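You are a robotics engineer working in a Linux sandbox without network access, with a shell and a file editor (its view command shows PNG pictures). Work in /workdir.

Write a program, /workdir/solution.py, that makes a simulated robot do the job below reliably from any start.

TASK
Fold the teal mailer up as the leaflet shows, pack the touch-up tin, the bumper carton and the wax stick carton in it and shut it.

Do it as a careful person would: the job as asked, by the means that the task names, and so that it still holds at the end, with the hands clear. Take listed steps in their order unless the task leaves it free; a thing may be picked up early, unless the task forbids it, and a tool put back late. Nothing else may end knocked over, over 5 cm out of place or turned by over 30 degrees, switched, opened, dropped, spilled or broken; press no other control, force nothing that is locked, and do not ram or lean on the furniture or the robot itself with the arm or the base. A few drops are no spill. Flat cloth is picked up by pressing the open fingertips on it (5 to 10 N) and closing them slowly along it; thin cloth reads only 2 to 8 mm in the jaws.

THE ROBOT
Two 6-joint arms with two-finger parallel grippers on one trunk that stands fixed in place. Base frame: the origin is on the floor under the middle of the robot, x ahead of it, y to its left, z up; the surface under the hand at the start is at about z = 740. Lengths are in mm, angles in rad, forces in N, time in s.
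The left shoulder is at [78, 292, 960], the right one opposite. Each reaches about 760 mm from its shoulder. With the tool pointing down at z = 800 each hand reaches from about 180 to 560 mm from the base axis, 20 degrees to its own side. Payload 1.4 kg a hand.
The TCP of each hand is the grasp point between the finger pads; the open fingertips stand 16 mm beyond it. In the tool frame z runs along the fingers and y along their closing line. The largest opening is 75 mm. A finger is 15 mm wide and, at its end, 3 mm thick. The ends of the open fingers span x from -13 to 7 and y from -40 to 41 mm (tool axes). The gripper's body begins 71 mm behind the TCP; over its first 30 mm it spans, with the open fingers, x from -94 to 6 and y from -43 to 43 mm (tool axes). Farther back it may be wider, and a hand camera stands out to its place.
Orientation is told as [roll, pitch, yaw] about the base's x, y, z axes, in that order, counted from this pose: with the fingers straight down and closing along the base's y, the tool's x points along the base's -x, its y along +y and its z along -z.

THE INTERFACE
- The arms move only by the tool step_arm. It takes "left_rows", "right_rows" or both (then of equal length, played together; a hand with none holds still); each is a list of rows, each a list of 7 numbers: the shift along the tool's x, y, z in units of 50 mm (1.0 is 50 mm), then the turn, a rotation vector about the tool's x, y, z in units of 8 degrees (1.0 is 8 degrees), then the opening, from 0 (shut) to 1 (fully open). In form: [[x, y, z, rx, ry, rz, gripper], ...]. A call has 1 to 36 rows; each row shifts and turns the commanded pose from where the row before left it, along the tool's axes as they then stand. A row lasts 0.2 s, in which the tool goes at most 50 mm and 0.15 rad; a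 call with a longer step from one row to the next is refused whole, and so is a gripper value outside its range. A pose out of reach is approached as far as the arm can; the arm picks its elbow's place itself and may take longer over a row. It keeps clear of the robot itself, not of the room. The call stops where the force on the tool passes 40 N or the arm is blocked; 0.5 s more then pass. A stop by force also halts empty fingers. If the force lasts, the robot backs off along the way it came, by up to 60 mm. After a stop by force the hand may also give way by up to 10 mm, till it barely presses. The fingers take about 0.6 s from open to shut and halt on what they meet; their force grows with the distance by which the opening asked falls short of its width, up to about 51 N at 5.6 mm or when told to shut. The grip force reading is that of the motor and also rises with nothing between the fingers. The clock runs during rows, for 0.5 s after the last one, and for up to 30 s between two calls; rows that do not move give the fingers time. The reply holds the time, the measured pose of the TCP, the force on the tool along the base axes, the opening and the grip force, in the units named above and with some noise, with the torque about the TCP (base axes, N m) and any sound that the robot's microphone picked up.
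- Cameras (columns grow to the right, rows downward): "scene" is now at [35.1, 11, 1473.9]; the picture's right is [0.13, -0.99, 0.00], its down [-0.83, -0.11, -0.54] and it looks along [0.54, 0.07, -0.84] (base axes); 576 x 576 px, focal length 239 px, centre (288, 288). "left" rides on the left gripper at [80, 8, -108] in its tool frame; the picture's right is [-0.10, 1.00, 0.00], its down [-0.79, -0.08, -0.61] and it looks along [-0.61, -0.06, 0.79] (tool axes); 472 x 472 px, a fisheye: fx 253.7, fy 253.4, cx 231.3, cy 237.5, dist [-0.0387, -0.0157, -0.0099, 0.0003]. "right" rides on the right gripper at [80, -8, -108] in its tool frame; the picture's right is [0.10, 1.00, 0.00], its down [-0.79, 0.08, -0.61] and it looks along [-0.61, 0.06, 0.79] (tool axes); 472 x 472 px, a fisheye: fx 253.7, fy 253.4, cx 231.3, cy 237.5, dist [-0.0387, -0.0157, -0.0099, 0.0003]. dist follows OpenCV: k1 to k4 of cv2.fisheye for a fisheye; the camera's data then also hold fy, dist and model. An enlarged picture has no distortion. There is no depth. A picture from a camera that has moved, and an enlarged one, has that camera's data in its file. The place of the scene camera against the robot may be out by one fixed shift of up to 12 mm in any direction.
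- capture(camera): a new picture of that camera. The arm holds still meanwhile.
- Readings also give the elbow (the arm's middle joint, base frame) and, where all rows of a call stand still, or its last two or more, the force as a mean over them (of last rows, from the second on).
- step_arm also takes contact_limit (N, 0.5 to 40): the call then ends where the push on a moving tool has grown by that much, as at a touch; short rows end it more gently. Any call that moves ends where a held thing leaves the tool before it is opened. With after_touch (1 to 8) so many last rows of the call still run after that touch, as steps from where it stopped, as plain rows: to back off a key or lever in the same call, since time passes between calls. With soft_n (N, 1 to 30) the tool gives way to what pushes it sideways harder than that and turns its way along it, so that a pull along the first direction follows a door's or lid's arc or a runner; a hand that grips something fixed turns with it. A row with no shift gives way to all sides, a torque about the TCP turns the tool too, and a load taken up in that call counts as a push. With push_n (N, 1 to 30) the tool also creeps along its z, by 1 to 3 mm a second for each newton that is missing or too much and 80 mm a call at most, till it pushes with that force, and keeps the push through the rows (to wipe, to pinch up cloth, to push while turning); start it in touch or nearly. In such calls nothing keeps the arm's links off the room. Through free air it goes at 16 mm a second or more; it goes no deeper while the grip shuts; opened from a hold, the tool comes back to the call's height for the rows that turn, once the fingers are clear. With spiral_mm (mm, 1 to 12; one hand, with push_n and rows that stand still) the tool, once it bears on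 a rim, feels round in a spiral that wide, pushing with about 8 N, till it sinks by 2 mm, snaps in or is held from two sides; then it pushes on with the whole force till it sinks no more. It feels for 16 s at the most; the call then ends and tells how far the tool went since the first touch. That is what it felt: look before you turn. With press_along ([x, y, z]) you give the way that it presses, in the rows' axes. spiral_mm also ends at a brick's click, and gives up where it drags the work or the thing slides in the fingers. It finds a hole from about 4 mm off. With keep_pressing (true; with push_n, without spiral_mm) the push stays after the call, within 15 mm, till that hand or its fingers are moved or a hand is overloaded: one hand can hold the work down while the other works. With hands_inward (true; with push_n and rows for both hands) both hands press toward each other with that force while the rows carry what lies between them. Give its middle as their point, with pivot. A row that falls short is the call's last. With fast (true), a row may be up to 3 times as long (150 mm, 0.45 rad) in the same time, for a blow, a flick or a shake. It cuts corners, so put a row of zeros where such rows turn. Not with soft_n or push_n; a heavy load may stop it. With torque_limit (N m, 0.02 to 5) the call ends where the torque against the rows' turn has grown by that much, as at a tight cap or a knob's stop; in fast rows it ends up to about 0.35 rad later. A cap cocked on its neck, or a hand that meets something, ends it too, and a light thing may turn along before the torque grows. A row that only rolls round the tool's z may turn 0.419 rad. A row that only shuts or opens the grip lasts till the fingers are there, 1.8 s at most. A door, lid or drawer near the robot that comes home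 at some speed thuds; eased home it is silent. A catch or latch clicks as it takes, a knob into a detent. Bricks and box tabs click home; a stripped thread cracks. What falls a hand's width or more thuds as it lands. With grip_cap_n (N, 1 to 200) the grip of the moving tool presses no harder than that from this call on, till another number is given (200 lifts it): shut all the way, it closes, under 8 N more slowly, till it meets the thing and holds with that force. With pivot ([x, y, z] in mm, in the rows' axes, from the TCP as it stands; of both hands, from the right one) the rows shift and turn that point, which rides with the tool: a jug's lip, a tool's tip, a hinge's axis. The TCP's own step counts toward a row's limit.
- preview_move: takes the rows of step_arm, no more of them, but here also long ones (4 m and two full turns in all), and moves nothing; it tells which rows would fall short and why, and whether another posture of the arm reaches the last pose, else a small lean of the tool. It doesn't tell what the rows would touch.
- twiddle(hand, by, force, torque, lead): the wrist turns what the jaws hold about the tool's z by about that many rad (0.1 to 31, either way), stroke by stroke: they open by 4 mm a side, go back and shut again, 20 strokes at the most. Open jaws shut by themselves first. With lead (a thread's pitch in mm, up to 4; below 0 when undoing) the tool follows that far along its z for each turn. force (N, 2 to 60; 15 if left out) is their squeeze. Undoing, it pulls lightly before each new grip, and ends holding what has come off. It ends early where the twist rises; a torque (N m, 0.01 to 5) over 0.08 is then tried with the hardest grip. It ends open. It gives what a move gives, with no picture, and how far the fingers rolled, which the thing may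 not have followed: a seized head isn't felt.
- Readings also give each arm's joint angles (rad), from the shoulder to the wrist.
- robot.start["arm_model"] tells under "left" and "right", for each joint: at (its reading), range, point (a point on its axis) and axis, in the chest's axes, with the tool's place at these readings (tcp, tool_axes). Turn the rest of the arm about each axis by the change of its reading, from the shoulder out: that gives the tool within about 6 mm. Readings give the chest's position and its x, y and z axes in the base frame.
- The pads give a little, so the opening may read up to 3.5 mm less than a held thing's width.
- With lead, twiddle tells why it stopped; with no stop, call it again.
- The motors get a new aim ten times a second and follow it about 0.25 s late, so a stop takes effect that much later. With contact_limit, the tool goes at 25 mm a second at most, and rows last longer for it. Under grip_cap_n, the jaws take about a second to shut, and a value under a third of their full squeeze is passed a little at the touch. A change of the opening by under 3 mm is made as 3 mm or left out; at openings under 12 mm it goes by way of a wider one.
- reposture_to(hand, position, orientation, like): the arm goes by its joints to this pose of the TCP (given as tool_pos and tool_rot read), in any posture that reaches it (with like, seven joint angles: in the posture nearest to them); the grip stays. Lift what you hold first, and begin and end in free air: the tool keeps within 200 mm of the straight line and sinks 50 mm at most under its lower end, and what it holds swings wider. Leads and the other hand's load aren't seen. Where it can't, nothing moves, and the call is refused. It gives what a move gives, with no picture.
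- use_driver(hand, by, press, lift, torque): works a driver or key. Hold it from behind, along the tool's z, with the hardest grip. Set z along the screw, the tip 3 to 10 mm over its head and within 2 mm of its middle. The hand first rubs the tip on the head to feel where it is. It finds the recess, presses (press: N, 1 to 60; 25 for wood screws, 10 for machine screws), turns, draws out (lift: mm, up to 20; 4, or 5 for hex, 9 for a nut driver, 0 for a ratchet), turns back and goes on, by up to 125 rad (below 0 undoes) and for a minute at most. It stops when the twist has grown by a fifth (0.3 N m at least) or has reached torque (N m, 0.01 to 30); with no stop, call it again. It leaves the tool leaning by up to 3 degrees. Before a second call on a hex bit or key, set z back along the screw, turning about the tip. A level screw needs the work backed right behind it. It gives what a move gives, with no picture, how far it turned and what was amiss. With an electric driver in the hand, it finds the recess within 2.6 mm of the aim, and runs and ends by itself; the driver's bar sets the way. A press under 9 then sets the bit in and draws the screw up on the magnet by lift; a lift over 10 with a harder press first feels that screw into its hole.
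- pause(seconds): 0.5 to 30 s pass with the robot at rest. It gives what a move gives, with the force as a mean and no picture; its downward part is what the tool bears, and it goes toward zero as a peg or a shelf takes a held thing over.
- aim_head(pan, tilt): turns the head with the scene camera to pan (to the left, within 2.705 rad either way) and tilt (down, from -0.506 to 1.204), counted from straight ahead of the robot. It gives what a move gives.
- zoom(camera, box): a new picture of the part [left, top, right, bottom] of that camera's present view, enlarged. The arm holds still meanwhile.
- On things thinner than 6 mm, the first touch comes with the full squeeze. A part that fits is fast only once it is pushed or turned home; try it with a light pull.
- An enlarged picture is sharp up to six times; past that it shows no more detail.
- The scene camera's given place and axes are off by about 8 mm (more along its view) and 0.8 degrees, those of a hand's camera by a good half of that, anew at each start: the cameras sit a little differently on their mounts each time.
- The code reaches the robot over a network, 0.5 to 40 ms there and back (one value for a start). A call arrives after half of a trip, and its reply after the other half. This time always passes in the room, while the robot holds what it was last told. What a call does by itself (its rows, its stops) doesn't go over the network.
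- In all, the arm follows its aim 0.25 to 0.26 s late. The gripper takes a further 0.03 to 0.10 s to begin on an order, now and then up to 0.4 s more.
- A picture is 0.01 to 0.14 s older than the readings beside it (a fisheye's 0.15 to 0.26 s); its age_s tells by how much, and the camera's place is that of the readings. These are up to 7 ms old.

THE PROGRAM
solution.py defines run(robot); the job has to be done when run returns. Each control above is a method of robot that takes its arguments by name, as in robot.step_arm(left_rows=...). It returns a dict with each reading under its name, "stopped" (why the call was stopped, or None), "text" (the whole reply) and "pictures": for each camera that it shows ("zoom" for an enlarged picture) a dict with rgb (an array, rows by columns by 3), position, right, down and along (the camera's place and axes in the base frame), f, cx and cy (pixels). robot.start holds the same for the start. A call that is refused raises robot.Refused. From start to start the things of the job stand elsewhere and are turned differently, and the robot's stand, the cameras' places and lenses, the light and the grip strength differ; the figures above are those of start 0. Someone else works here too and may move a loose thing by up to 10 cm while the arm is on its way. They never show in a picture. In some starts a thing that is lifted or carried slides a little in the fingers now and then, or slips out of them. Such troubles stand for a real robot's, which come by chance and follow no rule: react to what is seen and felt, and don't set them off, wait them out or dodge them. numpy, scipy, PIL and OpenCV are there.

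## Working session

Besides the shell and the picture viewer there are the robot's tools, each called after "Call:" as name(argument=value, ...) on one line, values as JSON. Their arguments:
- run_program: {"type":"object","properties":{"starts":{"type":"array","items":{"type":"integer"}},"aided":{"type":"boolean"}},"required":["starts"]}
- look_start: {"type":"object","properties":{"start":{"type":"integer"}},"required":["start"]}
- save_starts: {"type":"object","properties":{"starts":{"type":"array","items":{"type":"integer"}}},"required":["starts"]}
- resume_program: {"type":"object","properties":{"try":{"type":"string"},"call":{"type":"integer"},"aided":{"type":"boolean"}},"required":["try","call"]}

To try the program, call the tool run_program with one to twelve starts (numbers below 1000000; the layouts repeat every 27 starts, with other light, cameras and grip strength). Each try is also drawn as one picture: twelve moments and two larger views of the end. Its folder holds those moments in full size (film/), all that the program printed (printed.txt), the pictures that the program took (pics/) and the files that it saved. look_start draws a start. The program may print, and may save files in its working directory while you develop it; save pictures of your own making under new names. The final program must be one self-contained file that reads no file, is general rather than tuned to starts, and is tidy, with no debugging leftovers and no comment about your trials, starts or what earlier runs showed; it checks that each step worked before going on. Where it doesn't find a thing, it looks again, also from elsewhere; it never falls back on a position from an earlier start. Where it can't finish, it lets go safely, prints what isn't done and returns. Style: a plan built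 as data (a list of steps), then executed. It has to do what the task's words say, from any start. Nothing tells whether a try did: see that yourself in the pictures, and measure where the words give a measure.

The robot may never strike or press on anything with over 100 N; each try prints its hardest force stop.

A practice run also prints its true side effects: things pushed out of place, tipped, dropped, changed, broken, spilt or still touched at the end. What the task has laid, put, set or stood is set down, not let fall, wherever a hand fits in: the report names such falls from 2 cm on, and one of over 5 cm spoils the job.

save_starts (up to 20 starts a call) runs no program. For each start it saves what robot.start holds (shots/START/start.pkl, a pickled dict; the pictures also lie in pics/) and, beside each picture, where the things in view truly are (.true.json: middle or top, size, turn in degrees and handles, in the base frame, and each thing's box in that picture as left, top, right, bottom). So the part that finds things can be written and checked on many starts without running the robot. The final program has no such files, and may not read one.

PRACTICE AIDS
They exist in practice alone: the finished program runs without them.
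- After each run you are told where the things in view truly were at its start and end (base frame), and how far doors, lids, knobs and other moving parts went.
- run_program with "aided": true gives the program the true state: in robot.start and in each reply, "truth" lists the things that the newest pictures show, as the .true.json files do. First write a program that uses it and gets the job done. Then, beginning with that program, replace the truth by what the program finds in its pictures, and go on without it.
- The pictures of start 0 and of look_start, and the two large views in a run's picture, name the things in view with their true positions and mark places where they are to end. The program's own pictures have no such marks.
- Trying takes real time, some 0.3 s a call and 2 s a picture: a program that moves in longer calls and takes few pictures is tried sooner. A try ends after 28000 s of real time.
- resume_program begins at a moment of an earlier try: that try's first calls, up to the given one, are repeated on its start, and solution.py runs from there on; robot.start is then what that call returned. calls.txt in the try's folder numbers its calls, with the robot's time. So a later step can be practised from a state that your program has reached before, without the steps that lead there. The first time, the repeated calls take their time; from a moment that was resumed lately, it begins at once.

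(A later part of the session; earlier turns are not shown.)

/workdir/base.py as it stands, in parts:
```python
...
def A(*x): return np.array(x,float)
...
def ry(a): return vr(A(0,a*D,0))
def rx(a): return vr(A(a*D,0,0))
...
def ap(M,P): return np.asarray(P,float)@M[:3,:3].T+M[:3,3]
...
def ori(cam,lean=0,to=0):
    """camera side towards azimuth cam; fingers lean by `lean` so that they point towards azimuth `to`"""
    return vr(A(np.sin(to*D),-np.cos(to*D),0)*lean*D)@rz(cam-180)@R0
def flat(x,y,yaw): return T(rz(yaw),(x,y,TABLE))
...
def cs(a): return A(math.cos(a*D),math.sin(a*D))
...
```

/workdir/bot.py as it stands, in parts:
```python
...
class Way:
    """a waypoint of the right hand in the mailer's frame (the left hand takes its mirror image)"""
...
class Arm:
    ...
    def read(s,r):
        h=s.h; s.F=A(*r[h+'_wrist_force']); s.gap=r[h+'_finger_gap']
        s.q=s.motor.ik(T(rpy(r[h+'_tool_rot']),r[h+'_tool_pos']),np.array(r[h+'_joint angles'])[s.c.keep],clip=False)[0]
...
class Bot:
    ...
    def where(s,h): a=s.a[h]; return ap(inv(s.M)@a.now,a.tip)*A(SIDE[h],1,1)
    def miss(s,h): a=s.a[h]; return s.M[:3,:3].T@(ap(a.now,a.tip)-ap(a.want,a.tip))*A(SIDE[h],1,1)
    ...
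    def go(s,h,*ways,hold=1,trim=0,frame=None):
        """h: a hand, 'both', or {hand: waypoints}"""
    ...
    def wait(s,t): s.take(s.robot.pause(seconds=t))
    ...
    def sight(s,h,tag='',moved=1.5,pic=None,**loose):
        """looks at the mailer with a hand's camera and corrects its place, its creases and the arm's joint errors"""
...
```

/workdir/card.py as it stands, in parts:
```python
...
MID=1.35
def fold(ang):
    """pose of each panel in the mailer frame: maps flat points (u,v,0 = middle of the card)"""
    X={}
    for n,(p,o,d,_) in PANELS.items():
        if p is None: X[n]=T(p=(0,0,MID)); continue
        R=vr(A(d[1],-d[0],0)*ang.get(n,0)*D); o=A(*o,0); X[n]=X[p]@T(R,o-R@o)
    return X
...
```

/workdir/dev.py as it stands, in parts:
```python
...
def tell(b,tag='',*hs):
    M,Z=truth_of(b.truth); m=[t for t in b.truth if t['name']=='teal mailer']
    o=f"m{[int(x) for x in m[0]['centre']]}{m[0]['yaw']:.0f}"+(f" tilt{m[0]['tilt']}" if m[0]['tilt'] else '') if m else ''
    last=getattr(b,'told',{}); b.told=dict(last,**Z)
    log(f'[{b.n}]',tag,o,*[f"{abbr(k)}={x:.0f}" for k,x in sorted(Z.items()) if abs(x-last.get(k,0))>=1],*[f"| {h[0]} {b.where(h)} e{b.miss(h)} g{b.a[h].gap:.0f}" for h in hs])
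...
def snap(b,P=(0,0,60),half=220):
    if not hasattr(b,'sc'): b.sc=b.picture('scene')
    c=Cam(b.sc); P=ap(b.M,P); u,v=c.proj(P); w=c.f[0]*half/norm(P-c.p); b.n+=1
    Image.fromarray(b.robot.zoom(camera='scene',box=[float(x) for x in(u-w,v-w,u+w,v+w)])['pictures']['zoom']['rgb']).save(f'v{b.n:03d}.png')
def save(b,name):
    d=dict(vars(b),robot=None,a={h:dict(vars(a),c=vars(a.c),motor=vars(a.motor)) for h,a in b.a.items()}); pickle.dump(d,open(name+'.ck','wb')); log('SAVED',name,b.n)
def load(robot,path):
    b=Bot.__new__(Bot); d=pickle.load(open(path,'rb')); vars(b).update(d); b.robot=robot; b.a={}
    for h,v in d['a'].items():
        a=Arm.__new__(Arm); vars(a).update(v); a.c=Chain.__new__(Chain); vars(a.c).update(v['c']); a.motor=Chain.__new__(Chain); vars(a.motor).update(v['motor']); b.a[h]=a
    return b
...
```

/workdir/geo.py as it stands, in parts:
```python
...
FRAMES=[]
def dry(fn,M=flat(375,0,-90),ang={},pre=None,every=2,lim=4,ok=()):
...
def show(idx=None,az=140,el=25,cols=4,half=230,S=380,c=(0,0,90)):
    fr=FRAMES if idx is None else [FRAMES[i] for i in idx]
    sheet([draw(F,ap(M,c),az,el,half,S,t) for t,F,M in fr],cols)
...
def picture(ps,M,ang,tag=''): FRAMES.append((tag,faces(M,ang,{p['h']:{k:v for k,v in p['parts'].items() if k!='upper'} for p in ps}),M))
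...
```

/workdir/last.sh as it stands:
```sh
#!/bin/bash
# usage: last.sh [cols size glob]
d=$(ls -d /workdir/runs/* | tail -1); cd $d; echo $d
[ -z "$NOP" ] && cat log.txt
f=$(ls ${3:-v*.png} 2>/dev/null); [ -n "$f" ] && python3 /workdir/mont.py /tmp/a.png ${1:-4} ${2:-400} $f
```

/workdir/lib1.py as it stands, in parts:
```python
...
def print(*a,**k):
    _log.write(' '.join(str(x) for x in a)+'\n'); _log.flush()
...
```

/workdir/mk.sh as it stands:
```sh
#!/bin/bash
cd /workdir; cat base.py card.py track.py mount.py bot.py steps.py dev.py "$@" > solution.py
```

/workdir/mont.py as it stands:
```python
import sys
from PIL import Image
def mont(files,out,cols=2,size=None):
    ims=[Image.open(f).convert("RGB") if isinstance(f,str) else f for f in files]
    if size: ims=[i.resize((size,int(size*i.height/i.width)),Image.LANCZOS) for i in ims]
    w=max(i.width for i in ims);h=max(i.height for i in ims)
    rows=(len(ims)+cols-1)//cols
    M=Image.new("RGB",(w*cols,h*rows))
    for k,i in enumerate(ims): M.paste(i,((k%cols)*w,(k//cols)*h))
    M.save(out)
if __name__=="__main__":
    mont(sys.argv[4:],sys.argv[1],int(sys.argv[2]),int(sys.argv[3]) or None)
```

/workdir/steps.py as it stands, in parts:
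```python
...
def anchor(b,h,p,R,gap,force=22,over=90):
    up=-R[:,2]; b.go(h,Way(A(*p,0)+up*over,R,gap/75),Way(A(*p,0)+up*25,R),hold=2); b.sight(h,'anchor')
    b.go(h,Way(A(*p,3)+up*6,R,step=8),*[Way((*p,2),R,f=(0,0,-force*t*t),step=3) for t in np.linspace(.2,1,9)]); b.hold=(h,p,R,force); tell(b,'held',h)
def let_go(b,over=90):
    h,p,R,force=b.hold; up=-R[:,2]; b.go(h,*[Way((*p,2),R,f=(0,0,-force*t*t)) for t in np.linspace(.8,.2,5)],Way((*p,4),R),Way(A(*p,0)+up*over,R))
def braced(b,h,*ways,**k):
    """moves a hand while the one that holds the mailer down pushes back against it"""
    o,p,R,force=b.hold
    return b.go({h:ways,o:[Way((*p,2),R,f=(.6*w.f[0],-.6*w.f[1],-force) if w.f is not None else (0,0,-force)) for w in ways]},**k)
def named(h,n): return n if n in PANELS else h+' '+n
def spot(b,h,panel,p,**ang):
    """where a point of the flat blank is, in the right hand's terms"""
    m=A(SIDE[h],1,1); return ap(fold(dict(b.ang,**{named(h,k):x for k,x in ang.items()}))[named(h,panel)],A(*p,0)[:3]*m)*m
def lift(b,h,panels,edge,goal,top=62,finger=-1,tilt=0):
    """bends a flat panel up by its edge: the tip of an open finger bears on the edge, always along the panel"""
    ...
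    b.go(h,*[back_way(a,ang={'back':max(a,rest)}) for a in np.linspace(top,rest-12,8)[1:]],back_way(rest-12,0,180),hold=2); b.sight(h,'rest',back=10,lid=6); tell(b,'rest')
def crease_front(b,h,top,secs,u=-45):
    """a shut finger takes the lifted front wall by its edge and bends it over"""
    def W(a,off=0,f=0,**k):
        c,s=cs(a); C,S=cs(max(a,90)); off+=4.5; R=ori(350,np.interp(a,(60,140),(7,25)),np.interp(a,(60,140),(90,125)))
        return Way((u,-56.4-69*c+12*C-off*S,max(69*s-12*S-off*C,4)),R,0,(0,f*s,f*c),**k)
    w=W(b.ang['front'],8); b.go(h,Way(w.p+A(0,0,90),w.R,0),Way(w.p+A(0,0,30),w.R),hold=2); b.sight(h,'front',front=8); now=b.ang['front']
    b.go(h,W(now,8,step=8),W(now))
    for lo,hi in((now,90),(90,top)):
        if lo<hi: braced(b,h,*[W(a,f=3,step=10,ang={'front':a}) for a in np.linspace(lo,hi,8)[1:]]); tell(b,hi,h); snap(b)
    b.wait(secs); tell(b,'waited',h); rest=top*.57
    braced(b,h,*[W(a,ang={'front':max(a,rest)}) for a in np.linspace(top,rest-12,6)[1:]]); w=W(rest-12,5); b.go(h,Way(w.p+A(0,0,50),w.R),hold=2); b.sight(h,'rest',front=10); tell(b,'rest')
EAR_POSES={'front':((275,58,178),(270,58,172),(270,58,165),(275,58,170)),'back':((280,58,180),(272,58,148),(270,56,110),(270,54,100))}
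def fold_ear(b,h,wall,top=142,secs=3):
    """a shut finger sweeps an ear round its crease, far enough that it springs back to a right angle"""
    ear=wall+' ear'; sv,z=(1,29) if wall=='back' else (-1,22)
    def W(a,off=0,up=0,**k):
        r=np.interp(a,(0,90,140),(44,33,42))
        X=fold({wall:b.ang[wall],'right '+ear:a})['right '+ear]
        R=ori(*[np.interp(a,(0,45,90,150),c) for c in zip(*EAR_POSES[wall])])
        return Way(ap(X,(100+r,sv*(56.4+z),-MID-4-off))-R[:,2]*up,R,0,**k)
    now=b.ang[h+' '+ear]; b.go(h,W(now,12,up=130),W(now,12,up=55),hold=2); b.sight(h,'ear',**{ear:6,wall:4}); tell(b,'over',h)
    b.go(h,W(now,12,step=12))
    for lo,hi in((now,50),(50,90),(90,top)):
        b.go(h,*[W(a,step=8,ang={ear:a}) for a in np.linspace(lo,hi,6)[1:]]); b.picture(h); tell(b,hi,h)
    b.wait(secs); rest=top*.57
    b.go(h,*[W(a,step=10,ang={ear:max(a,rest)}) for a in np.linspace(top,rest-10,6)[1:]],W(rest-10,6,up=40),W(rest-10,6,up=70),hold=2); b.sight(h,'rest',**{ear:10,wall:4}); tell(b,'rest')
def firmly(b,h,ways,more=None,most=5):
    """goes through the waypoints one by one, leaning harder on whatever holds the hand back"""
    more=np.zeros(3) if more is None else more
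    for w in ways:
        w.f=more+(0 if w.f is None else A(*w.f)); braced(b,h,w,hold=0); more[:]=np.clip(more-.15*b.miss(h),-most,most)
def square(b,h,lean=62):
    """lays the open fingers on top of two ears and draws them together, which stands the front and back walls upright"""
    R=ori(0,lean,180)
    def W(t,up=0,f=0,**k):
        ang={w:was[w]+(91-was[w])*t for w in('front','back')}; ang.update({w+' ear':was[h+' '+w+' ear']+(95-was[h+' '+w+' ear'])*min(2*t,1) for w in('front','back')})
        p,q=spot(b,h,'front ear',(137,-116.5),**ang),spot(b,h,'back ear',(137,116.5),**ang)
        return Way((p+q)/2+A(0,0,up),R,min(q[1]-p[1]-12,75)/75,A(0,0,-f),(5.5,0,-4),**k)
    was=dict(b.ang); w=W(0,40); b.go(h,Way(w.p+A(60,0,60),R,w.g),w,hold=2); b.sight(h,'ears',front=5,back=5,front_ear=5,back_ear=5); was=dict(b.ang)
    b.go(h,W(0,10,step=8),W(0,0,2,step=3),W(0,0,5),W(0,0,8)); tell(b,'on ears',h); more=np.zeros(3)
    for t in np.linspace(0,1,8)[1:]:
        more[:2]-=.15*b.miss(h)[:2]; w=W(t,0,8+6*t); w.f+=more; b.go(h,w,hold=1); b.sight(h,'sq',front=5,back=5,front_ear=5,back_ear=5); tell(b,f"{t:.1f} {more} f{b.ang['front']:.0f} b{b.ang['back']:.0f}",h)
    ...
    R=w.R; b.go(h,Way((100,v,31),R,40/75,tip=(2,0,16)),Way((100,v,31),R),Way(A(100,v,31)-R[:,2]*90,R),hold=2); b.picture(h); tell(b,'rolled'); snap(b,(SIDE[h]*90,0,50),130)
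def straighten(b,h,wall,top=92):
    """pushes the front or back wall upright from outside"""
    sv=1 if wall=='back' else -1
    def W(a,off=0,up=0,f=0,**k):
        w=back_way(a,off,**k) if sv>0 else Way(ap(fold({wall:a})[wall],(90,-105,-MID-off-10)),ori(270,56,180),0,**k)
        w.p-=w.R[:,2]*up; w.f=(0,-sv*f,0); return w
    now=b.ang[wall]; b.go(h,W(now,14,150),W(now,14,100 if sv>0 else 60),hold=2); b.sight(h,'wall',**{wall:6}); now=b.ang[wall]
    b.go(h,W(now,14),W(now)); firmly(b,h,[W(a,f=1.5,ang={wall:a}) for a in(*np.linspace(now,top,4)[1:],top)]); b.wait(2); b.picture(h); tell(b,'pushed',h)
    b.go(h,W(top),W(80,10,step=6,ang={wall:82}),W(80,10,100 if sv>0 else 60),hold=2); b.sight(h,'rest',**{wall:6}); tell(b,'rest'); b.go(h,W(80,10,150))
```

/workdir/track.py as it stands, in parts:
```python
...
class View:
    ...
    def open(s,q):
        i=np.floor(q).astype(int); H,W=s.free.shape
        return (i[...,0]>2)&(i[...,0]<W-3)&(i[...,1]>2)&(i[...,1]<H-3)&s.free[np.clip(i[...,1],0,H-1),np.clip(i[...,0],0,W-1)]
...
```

View /tmp/a.png

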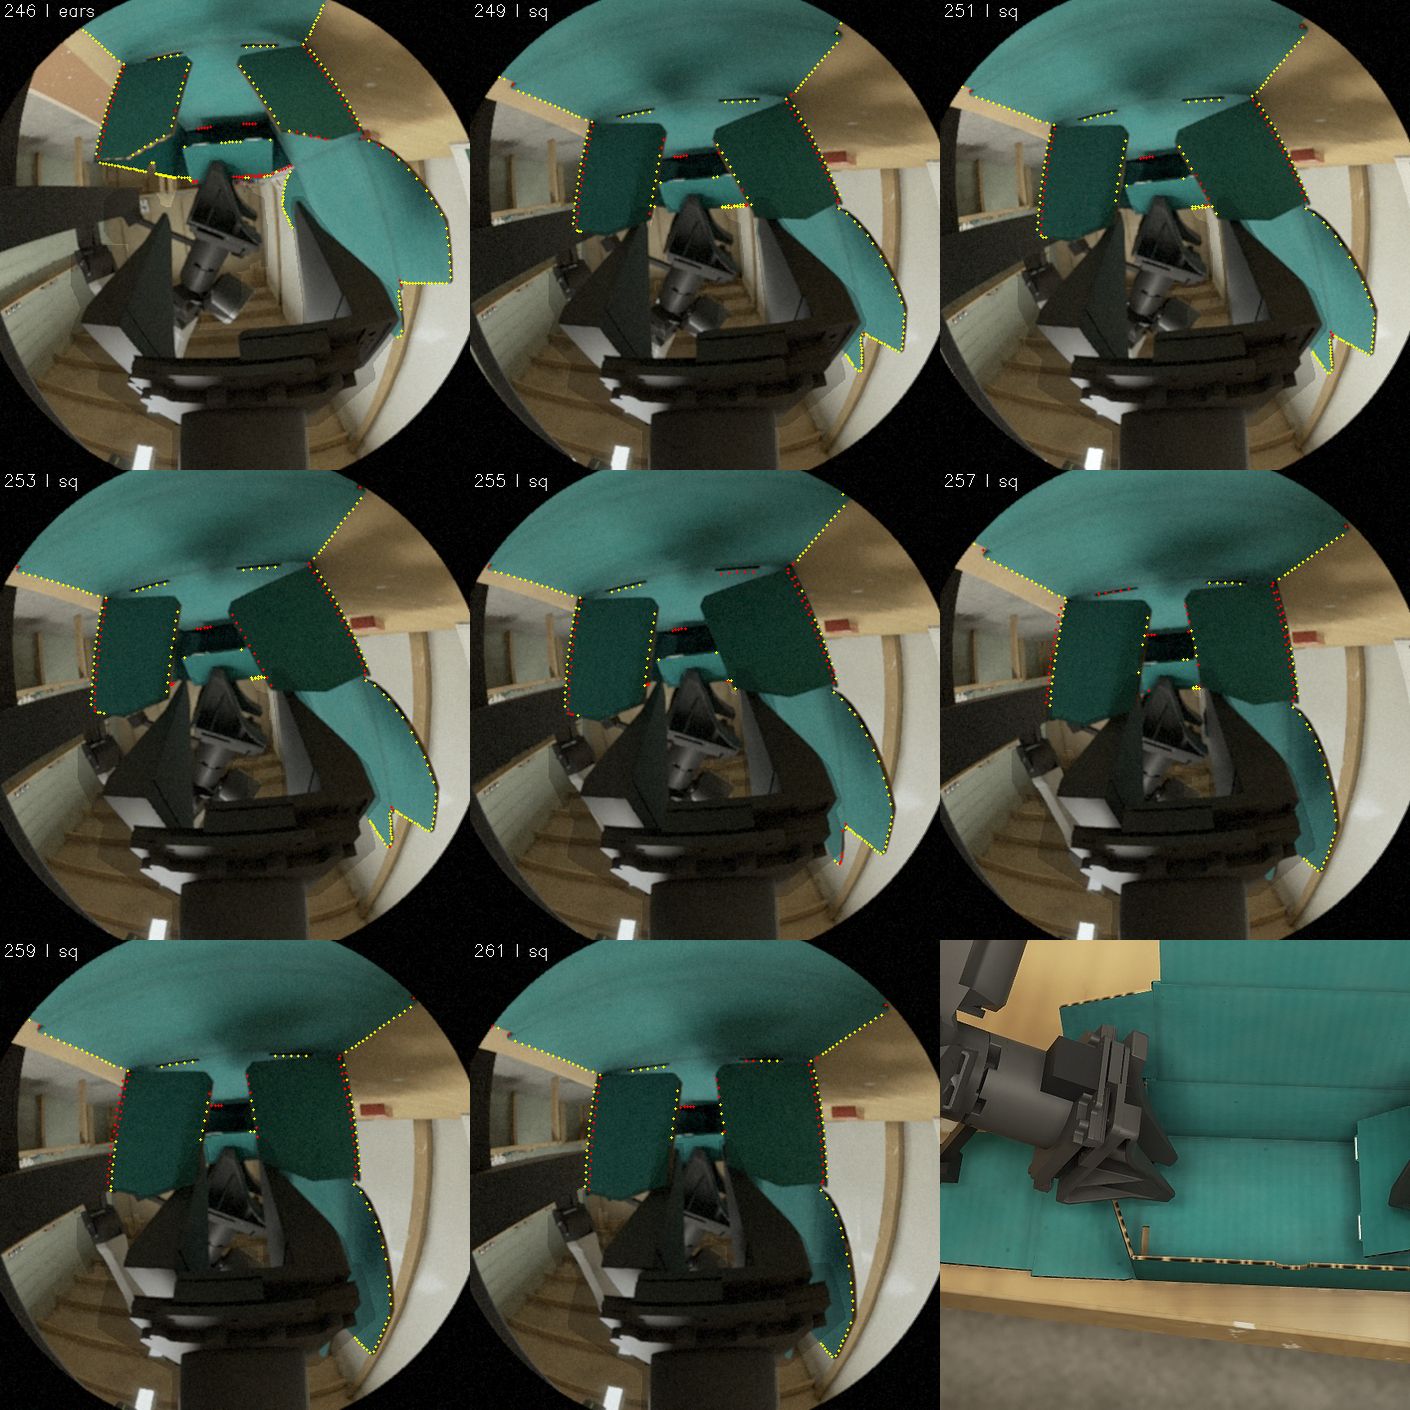

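```bash
cd /workdir
python3 - <<'E'
s=open('/workdir/steps.py').read()
i=s.index('def crease_front'); j=s.index('EAR_POSES=')
s=s[:i]+'''def crease_front(b,h,top=160,u=-20):
    """a shut finger takes the lifted front wall by its edge, bends it over and presses it down until its crease has set"""
    def W(a,off=0,f=0,**k):
        c,s=cs(a); C,S=cs(max(a,90)); off+=4.5; R=ori(350,np.interp(a,(60,140),(7,22)),np.interp(a,(60,140),(90,125)))
        return Way((u,-56.4-69*c+12*C-off*S,max(69*s-12*S-off*C,4)),R,0,(0,f*s*(a<141),f*c),**k)
    def reached(): p=b.where(h)-A(0,-56.4,MID); return math.atan2(p[2]-3,-p[1])/D
    w=W(b.ang['front'],8); b.go(h,Way(w.p+A(0,0,90),w.R,0),Way(w.p+A(0,0,30),w.R),hold=2); b.sight(h,'front',front=8); now=b.ang['front']
    b.go(h,W(now,8,step=8),W(now))
    for lo,hi in((now,90),(90,140)):
        if lo<hi: braced(b,h,*[W(a,f=3,step=10,ang={'front':a}) for a in np.linspace(lo,hi,8)[1:]]); tell(b,hi,h)
    for f in(8,14,20,24,27,29,31,31,31):
        b.go(h,W(max(reached(),142),f=f),hold=2 if f<24 else 10); b.picture(h); tell(b,f'{f} {reached():.0f} {b.a[h].F}',h)
        if reached()>top: break
    b.wait(3); top=reached(); rest=top*.6; b.ang.update({k+' front ear':min(0,(148-top)*3) for k in HANDS})
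    b.go(h,*[W(top,f=f*t) for t in(.7,.4,.2)])
    braced(b,h,*[W(a,ang={'front':max(a,rest)}) for a in np.linspace(top,rest-14,6)[1:]]); w=W(rest-14,5); b.go(h,Way(w.p+A(0,0,60),w.R),hold=2); b.sight(h,'rest',front=8,**{k+'_front_ear':12 for k in HANDS}); tell(b,'rest')
'''+s[j:]
i=s.index('def square'); j=s.index('def straighten')
s=s[:i]+'''def lid_way(a,gap=0,out=0,f=(0,0,0),**k):
    X=fold({'back':a})['lid']; R=rx(a-90)@ori(0,58,180)
    return Way(ap(X,(80,56.5+122,0))-R[:,2]*out,R,gap/75,f,**k)
def hold_lid(b,h,force=14):
    """grips the lid and the root of its wing from the side and presses the mailer onto the table by it"""
    a=b.ang['back']; w=lid_way(a,75,130); b.go(h,w,lid_way(a,75,95),hold=2); b.sight(h,'lid',back=5,lid=3,wing=6); a=b.ang['back']+b.ang['lid']*.4
    b.go(h,lid_way(a,75,40,step=12),lid_way(a,75,0,step=8),trim=1); b.go(h,*[lid_way(a,g) for g in(60,45,30,15,0)],hold=3); b.ang[h+' wing']=0
    b.go(h,*[lid_way(a,f=(0,0,-force*t)) for t in np.linspace(.2,1,5)]); b.hold=None; b.picture(h); tell(b,'lid held',h)
def tilt_lid(b,h,goal,force=14):
    more=np.zeros(3)
    for a in(*np.linspace(b.ang['back'],goal,4)[1:],goal,goal):
        b.go(h,lid_way(a,f=more+A(0,-1.5,-force),ang={'back':a}),hold=0); more[:2]-=.15*b.miss(h)[:2]
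    b.picture(h); tell(b,f'tilted {more}',h)
def roll_side(b,h,v=-8,first=False):
    """raises a side wall; one finger then holds it up while the other turns the inner wall over the ears, and the two pinch its tabs home"""
    def state(outer,bend): return {'outer':outer,'top':bend*bend/360,'inner':bend-bend*bend/360}
    def point(outer,bend,s=38,off=0): return ap(fold({'right '+k:x for k,x in state(outer,bend).items()})['right inner'],(179.2+s,v,-MID-off))
    def W(p,lean,gap,f=(0,0),**k): return Way(p,ry(lean)@ori(270,30,90),gap/75,(-f[0],0,-f[1]),(2,gap/2,16),**k)
    def rising(outer,s,gap): return W(point(outer,50,s,1),57,gap,2.5*cs(65-outer)*(1,-1),step=8,ang=state(outer,50))
    def turning(bend):
        p=point(90,bend); d=p-A(104.8,v,np.interp(bend,(50,180),(52,31))); f=np.interp(bend,(50,90,130,180),(2,2,3.5,3.5)),np.interp(bend,(50,90,150,180),(3,4,2,1))
        return W(p,math.atan2(d[2],-d[0])/D,norm(d),f,step=8,ang=state(90,bend))
    e=spot(b,h,'inner',(247.5,v)); more=np.zeros(3)
    b.go(h,W((290,v,90),57,0),W((270,v,20),57,0),W((e[0]+14,v,6),57,0,step=10),W((max(e[0]-e[2],200),v,6),57,0,step=6),W(point(0,50,30,1),57,0,step=5),W(point(0,50,13,1),57,0,step=5)); tell(b,'under',h)
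    for name,path in(('up',[rising(*x) for x in((8,13,0),(20,13,0),(35,13,0),(50,13,0))]),('upright',[rising(*x) for x in((63,16,10),(74,22,30),(83,30,47))]+[turning(50)])):
        firmly(b,h,path,more); b.picture(h); tell(b,f'{name} {more}',h)
    if first: tilt_lid(b,OTHER[h],91)
    for a in range(60,181,10): w=turning(a); firmly(b,h,[w],more); b.picture(h); tell(b,a,h)
    w.g=5/75; b.go(h,w,hold=6); b.picture(h); tell(b,'pinch',h); snap(b,(0,0,50),200)
    R=w.R; b.go(h,Way((100,v,31),R,40/75,tip=(2,0,16)),Way((100,v,31),R),hold=2); b.picture(h); tell(b,'rolled')
'''+s[j:]
s=s.replace('''    o,p,R,force=b.hold
    return''','''    if not b.hold: return b.go(h,*ways,**k)
    o,p,R,force=b.hold
    return''')
s=s.replace("for lo,hi in((now,50),(50,90),(90,top)):\n        b.go(h,*[W(a,step=8,ang={ear:a})","for lo,hi in((now,min(now+50,50)),(min(now+50,50),90),(90,top)):\n        b.go(h,*[W(a,step=8,ang={ear:a})")
s=s.replace("R=ori(*[np.interp(a,(0,45,90,150),c) for c in zip(*EAR_POSES[wall])])","R=ori(*[np.interp(a,(0,45,90,150),c) for c in zip(*EAR_POSES[wall])]); off+=np.interp(a,(-45,0),(8,0))")
open('/workdir/steps.py','w').write(s)
E
cat > d6.py <<'E'
from geo import *
import geo
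an={'back':78,'front':95,'right wing':29,'right front ear':-38,'left front ear':-38,'right back ear':76}
def pre(b): anchor(b,'left',(50,-3),ori(0,26,180),42); b.go('right',Way((230,0,190),ori(300,30,180)))
dry(lambda b:fold_ear(b,'right','front'),flat(389,0,-90),an,pre,ok=('base',),lim=5)
print('---')
an={'back':70,'front':88,'right wing':29,'left inner':20,'right inner':20,**{f'{h} {w} ear':76 for h in HANDS for w in('front','back')}}
def pre(b): b.go('both',Way((230,0,190),ori(300,30,180)))
FRAMES.clear()
dry(lambda b:(hold_lid(b,'right'),roll_side(b,'left',first=True)),flat(385,0,-90),an,pre,ok=('base','inner','outer'),lim=3)
n=len(FRAMES); show([i for i,f in enumerate(FRAMES) if f[0] in('see lid','lid held','90','180')],az=170,el=25,cols=2,half=300,S=540)
E
python3 d6.py
```

```text
see ear l:f-1/front=0 l:f-2/front=1 l:rail/front=4 body r=19
12 l:f-1/front=0 l:f-2/front=1 l:rail/front=4 body r=19 r:f+0/rfe=-5 r:f-0/rfe=-4
90 l:f-1/front=0 l:f-2/front=1 l:rail/front=4 r:f+0/rfe=-2 r:f-0/rfe=-2
142 l:f-1/front=0 l:f-2/front=1 l:rail/front=4 r:f+0/rfe=1 r:f-0/rfe=1 r:rail/rw=3
see rest l:f-1/front=0 l:f-2/front=1 l:rail/front=4 r:f+0/rfe=1 r:f-0/rfe=2 r:rail/rw=4
---
UNREACH right 8 [  1.   54.4  51.   85.   31.4 -81.6]
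see lid r:J4=3
lid held r:f+1/rw=-8 r:f+0/rw=-4 r:f+0/lid=-1 r:f+2/rw=1 r:f-0/lid=-1 r:f-0/rw=-1 r:f-1/rw=-1 r:f-2/rw=1
under r:f+0/lid=-1 r:f+0/rw=-1 r:f+1/rw=-1 r:f+2/rw=1 r:f-0/lid=-1 r:f-0/rw=-1 r:f-1/rw=-1 r:f-2/rw=1 l:f+1/li=-1 l:f-1/li=1
up [0. 0. 0.] l:f+1/li=1 l:f-1/li=-6 r:f+0/lid=-1 r:f+0/rw=-1 r:f+1/rw=-1 r:f+2/rw=1 r:f-0/lid=-1 r:f-0/rw=-1 r:f-1/rw=-1 r:f-2/rw=1
upright [0. 0. 0.] r:f+0/lid=-1 r:f+0/rw=-1 r:f+1/rw=-1 r:f+2/rw=1 r:f-0/lid=-1 r:f-0/rw=-1 r:f-1/rw=-1 r:f-2/rw=1 l:f+0/lt=0 l:f+0/lfe=-2
tilted [0. 0. 0.] l:f+0/lfe=-3 r:f+0/lid=-1 r:f+0/rw=-1 r:f+1/rw=-1 r:f+2/rw=1 r:f-0/lid=-1 r:f-0/rw=-1 r:f-1/rw=-1 r:f-2/rw=1
60 l:f+0/lfe=-3 r:f+0/lid=-1 r:f+0/rw=-1 r:f+1/rw=-1 r:f+2/rw=1 r:f-0/lid=-1 r:f-0/rw=-1 r:f-1/rw=-1 r:f-2/rw=1
80 l:f+0/lfe=-3 r:f+0/lid=-1 r:f+0/rw=-1 r:f+1/rw=-1 r:f+2/rw=1 r:f-0/lid=-1 r:f-0/rw=-1 r:f-1/rw=-1 r:f-2/rw=1
100 l:f+0/lfe=-3 r:f+0/lid=-1 r:f+0/rw=-1 r:f+1/rw=-1 r:f+2/rw=1 r:f-0/lid=-1 r:f-0/rw=-1 r:f-1/rw=-1 r:f-2/rw=1
120 l:f+0/lfe=-4 r:f+0/lid=-1 r:f+0/rw=-1 r:f+1/rw=-1 r:f+2/rw=1 r:f-0/lid=-1 r:f-0/rw=-1 r:f-1/rw=-1 r:f-2/rw=1
140 l:f+0/lfe=-4 r:f+0/lid=-1 r:f+0/rw=-1 r:f+1/rw=-1 r:f+2/rw=1 r:f-0/lid=-1 r:f-0/rw=-1 r:f-1/rw=-1 r:f-2/rw=1
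160 l:f+0/lfe=-5 l:f+1/lfe=2 r:f+0/lid=-1 r:f+0/rw=-1 r:f+1/rw=-1 r:f+2/rw=1 r:f-0/lid=-1 r:f-0/rw=-1 r:f-1/rw=-1 r:f-2/rw=1
180 l:f+0/lfe=-5 l:f+1/lfe=1 l:f-0/lt=-4 l:f-1/lo=2 l:f-1/lt=-2 l:f-1/li=-2 r:f+0/lid=-1 r:f+0/rw=-1 r:f+1/rw=-1 r:f+2/rw=1 r:f-0/lid=-1 r:f-0/rw=-1 r:f-1/rw=-1 r:f-2/rw=1
rolled r:f+0/lid=-1 r:f+0/rw=-1 r:f+1/rw=-1 r:f+2/rw=1 r:f-0/lid=-1 r:f-0/rw=-1 r:f-1/rw=-1 r:f-2/rw=1
```

View /tmp/a.png

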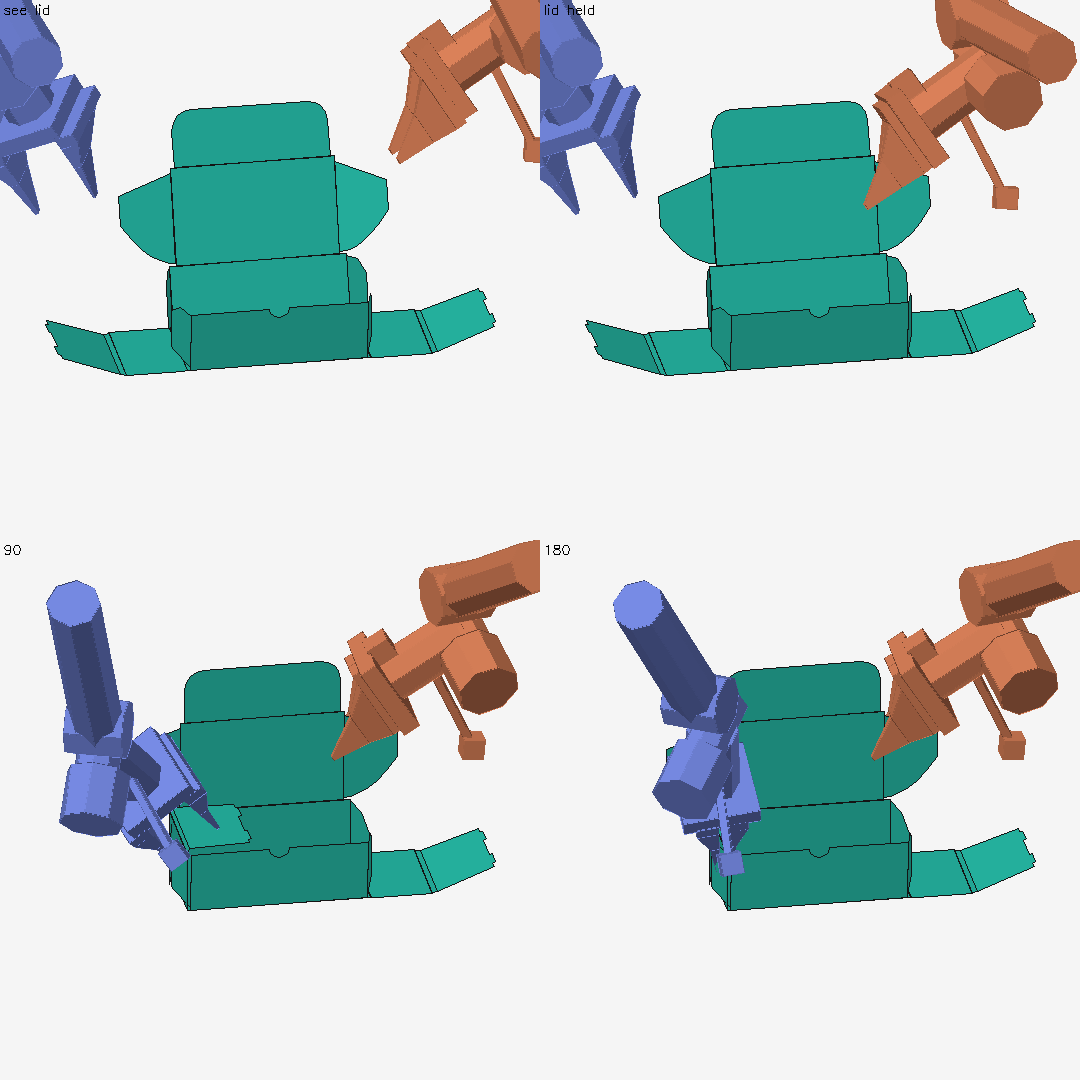

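```bash
cd /workdir; sed -i 's/R=rx(a-90)@ori(0,58,180)/R=rx(a-90)@ori(0,70,180)/' steps.py; python3 d6.py | grep -E "UNREACH|J[1-6]|see lid|lid held" | cut -c1-150
cat > e25.py <<'E'
def main(robot):
    b=load(robot,'/workdir/runs/045_start0/c7.ck'); SWAP=Way((230,-30,190),ori(300,30,180))
    anchor(b,'left',(174,2),ori(0,35,180),44,26,110); crease_front(b,'right'); let_go(b); save(b,'c7')
    b.go('both',SWAP); anchor(b,'left',(50,2),ori(0,26,180),34); fold_ear(b,'right','back'); fold_ear(b,'right','front'); let_go(b)
    b.go('both',SWAP); anchor(b,'right',(50,2),ori(0,26,180),34); fold_ear(b,'left','back'); fold_ear(b,'left','front'); save(b,'c8')
    lift(b,'left',('outer','top','inner'),(247.5,-5),14,64,tilt=24); let_go(b); b.go('right',SWAP); save(b,'c9')
    hold_lid(b,'right'); roll_side(b,'left',first=True); save(b,'c10')
E
./mk.sh e25.py
```

```text
UNREACH right 7 [ -3.   56.4  58.2  85.   21.1 -90.8]
see lid r:J4=3
lid held r:f+0/rw=-6 r:f+1/rw=-7 r:f+2/rw=-1 r:f+0/lid=-1 r:f-0/lid=-1 r:f-0/rw=-1 r:f-1/rw=-1 r:f-2/rw=-1
```

Call:
resume_program(try="045_start0", call=149, aided=true)

```text
start 0: the program crashed; ended at 271 s after 25 calls; force stops 0; side effects: kit box left inner is still touched; picture: runs/062_start0/film.png
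truly, at the start (base frame, mm): teal mailer middle [440.0, 57.0, 741.0], turned -71.0 degrees; touch-up tin middle [645.0, 437.0, 751.0], turned 155.0 degrees; teal mailer inside top [444.0, 58.0, 743.0], turned -71.0 degrees; bumper carton middle [640.0, -152.0, 750.0], turned 142.0 degrees; wax stick carton middle [466.0, -243.0, 749.0], turned 179.0 degrees; teal mailer right front ear middle [397.0, -91.0, 741.0], turned to -0.0 degrees (shut 90.0, open 0.0); teal mailer front wall middle [355.0, 26.0, 741.0], turned to 0.0 degrees (shut 90.0, open 0.0); teal mailer left front ear middle [314.0, 145.0, 741.0], turned to -0.0 degrees (shut 90.0, open 0.0); teal mailer right outer wall middle [486.0, -74.0, 741.0], turned to -0.0 degrees (shut 90.0, open 0.0); teal mailer right wall top middle [498.0, -109.0, 741.0], turned to 0.0 degrees (shut 90.0, open 0.0); teal mailer left wall top middle [382.0, 222.0, 741.0], turned to 0.0 degrees (shut 90.0, open 0.0); teal mailer left outer wall middle [394.0, 187.0, 741.0], turned to -0.0 degrees (shut 90.0, open 0.0); teal mailer left inner wall middle [369.0, 258.0, 741.0], turned to 0.0 degrees (shut 90.0, open 0.0); teal mailer right inner wall middle [511.0, -144.0, 741.0], turned to 0.0 degrees (shut 90.0, open 0.0); teal mailer left back ear middle [483.0, 204.0, 741.0], turned to 0.0 degrees (shut 90.0, open 0.0); teal mailer right back ear middle [566.0, -32.0, 741.0], turned to 0.0 degrees (shut 90.0, open 0.0)
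truly, at the end (base frame, mm): teal mailer middle [390.0, -5.0, 742.0], turned -85.0 degrees; touch-up tin middle [645.0, 437.0, 751.0], turned 155.0 degrees; teal mailer inside top [394.0, -5.0, 743.0], turned -85.0 degrees; bumper carton middle [640.0, -152.0, 750.0], turned 142.0 degrees; wax stick carton middle [500.0, -250.0, 749.0], turned 178.0 degrees; teal mailer left wall top middle [376.0, 170.0, 741.0], turned to -1.3 degrees (shut 90.0, open 0.0); teal mailer left inner wall middle [373.0, 207.0, 741.0], turned to 1.4 degrees (shut 90.0, open 0.0); teal mailer left outer wall middle [379.0, 132.0, 742.0], turned to -0.0 degrees (shut 90.0, open 0.0); teal mailer left back ear middle [445.0, 125.0, 773.0], turned to -4.6 degrees (shut 90.0, open 0.0); teal mailer left front ear middle [311.0, 107.0, 776.0], turned to -43.1 degrees (shut 90.0, open 0.0); teal mailer front wall middle [338.0, -10.0, 776.0], turned to 96.7 degrees (shut 90.0, open 0.0); teal mailer left lid wing middle [458.0, 118.0, 863.0], turned to 0.0 degrees (shut 90.0, open 0.0); teal mailer lid middle [468.0, 1.0, 863.0], turned to 4.5 degrees (shut 90.0, open 0.0); teal mailer back wall middle [453.0, 0.0, 775.0], turned to 78.0 degrees (shut 90.0, open 0.0); teal mailer tuck flap middle [479.0, 2.0, 949.0], turned to 0.1 degrees (shut 90.0, open 0.0); teal mailer right front ear middle [330.0, -129.0, 776.0], turned to -43.1 degrees (shut 90.0, open 0.0)
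truly, parts that move: teal mailer right front ear turns from 90 (shut) to 0 (open) degrees: -0 at the start, -78.2 to -0 on the way, -43.1 at the end; teal mailer front wall turns from 90 (shut) to 0 (open) degrees: 0 at the start, 0 to 162.7 on the way, 96.7 at the end; teal mailer left front ear turns from 90 (shut) to 0 (open) degrees: -0 at the start, -78.2 to -0 on the way, -43.1 at the end; teal mailer right outer wall turns from 90 (shut) to 0 (open) degrees: -0 at the start, -0 to -0 on the way, 0 at the end; teal mailer right wall top turns from 90 (shut) to 0 (open) degrees: 0 at the start, 0 to 0 on the way, 0 at the end; teal mailer left wall top turns from 90 (shut) to 0 (open) degrees: 0 at the start, -1.3 to 0 on the way, -1.3 at the end; teal mailer left outer wall turns from 90 (shut) to 0 (open) degrees: -0 at the start, -0.3 to 0.1 on the way, -0 at the end; teal mailer left inner wall turns from 90 (shut) to 0 (open) degrees: 0 at the start, 0 to 1.4 on the way, 1.4 at the end
Traceback (most recent call last):
  File "solution.py", line 558, in run
    try: main(robot)
         ~~~~^^^^^^^
  File "solution.py", line 571, in main
    anchor(b,'left',(174,2),ori(0,35,180),44,26,110); crease_front(b,'right'); let_go(b); save(b,'c7')
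                                                      ~~~~~~~~~~~~^^^^^^^^^^^
  File "solution.py", line 458, in crease_front
    braced(b,h,*[W(a,ang={'front':max(a,rest)}) for a in np.linspace(top,rest-14,6)[1:]]); w=W(rest-14,5); b.go(h,Way(w.p+A(0,0,60),w.R),hold=2); b.sight(h,'rest',front=8,**{k+'_front_ear':12 for k in HANDS}); tell(b,'rest')
                                                                                                                                                  ~~~~~~~^^^^^^^^^^^^^^^^^^^^^^^^^^^^^^^^^^^^^^^^^^^^^^^^^^^^^^^
  File "solution.py", line 353, in sight
    span=np.arange(max(s.ang[c]-4*L[c],-3),min(s.ang[c]+4*L[c],178),2.5); guess=dict(ang,**{c:span[scan(v,r['G'],r['ang'],c,span).argmax()]})
                                                                                                   ~~~~^^^^^^^^^^^^^^^^^^^^^^^^^^
  File "solution.py", line 211, in scan
    return S[:,0]-.35*S[:,1]
           ~^^^^^
IndexError: too many indices for array: array is 1-dimensional, but 2 were indexed
```

```bash
cd /workdir; ./last.sh 6 270
```

```text
/workdir/runs/062_start0
[151] see l anchor 154 0.8 [ 2.4 -1.2  0.6] lbe:0/-5
[152] held m[390, -5, 742]-85 | l [181.9  -5.3  -2.5] e[ 7.9 -7.3 -4.5] g44
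[154] see r front 156 0.9 [ 0.3 -3.7 -0.3] lbe:0/-5
[156] 90 m[390, -5, 742]-85 front=99 | r [-17.7 -51.6  59.1] e[2.3 9.3 2.1] g0
[157] 140 m[390, -5, 742]-85 front=136 | r [-17.5 -17.   41.4] e[ 2.5 -1.4  1.3] g0
[159] 8 140 [-5.1 -3.8  8.7] m[390, -5, 742]-85 front=139 lfe=-4 rfe=-4 | r [-18.  -17.   37.8] e[ 2.  -2.7 -0.8] g0
[161] 14 142 [-2.6 -1.3 11.2] m[390, -5, 741]-85 front=141 lfe=-8 rfe=-8 | r [-18.2 -16.3  35.8] e[ 1.8 -2.  -2.8] g0
[163] 20 145 [-2.4 -0.9 15.3] m[390, -5, 741]-85 front=143 lfe=-12 rfe=-12 | r [-17.9 -15.4  32.9] e[ 2.1 -1.1 -5.8] g0
[165] 24 151 [-1.7 -0.9 17.1] m[390, -5, 741]-85 front=148 lfe=-26 rfe=-26 | r [-17.6 -13.3  28.3] e[ 2.4 -1.1 -8. ] g0
[167] 27 157 [-1.7 -0.7 22. ] m[390, -5, 741]-85 front=153 lfe=-42 rfe=-42 | r [-16.9 -12.1  22.8] e[ 3.1 -3.3 -8.8] g0
[169] 29 170 [-1.5  0.9 22.7] m[390, -5, 741]-85 front=162 lfe=-76 rfe=-76 | r [-15.5 -10.5  12.6] e[  4.5  -5.  -13.4] g0
```

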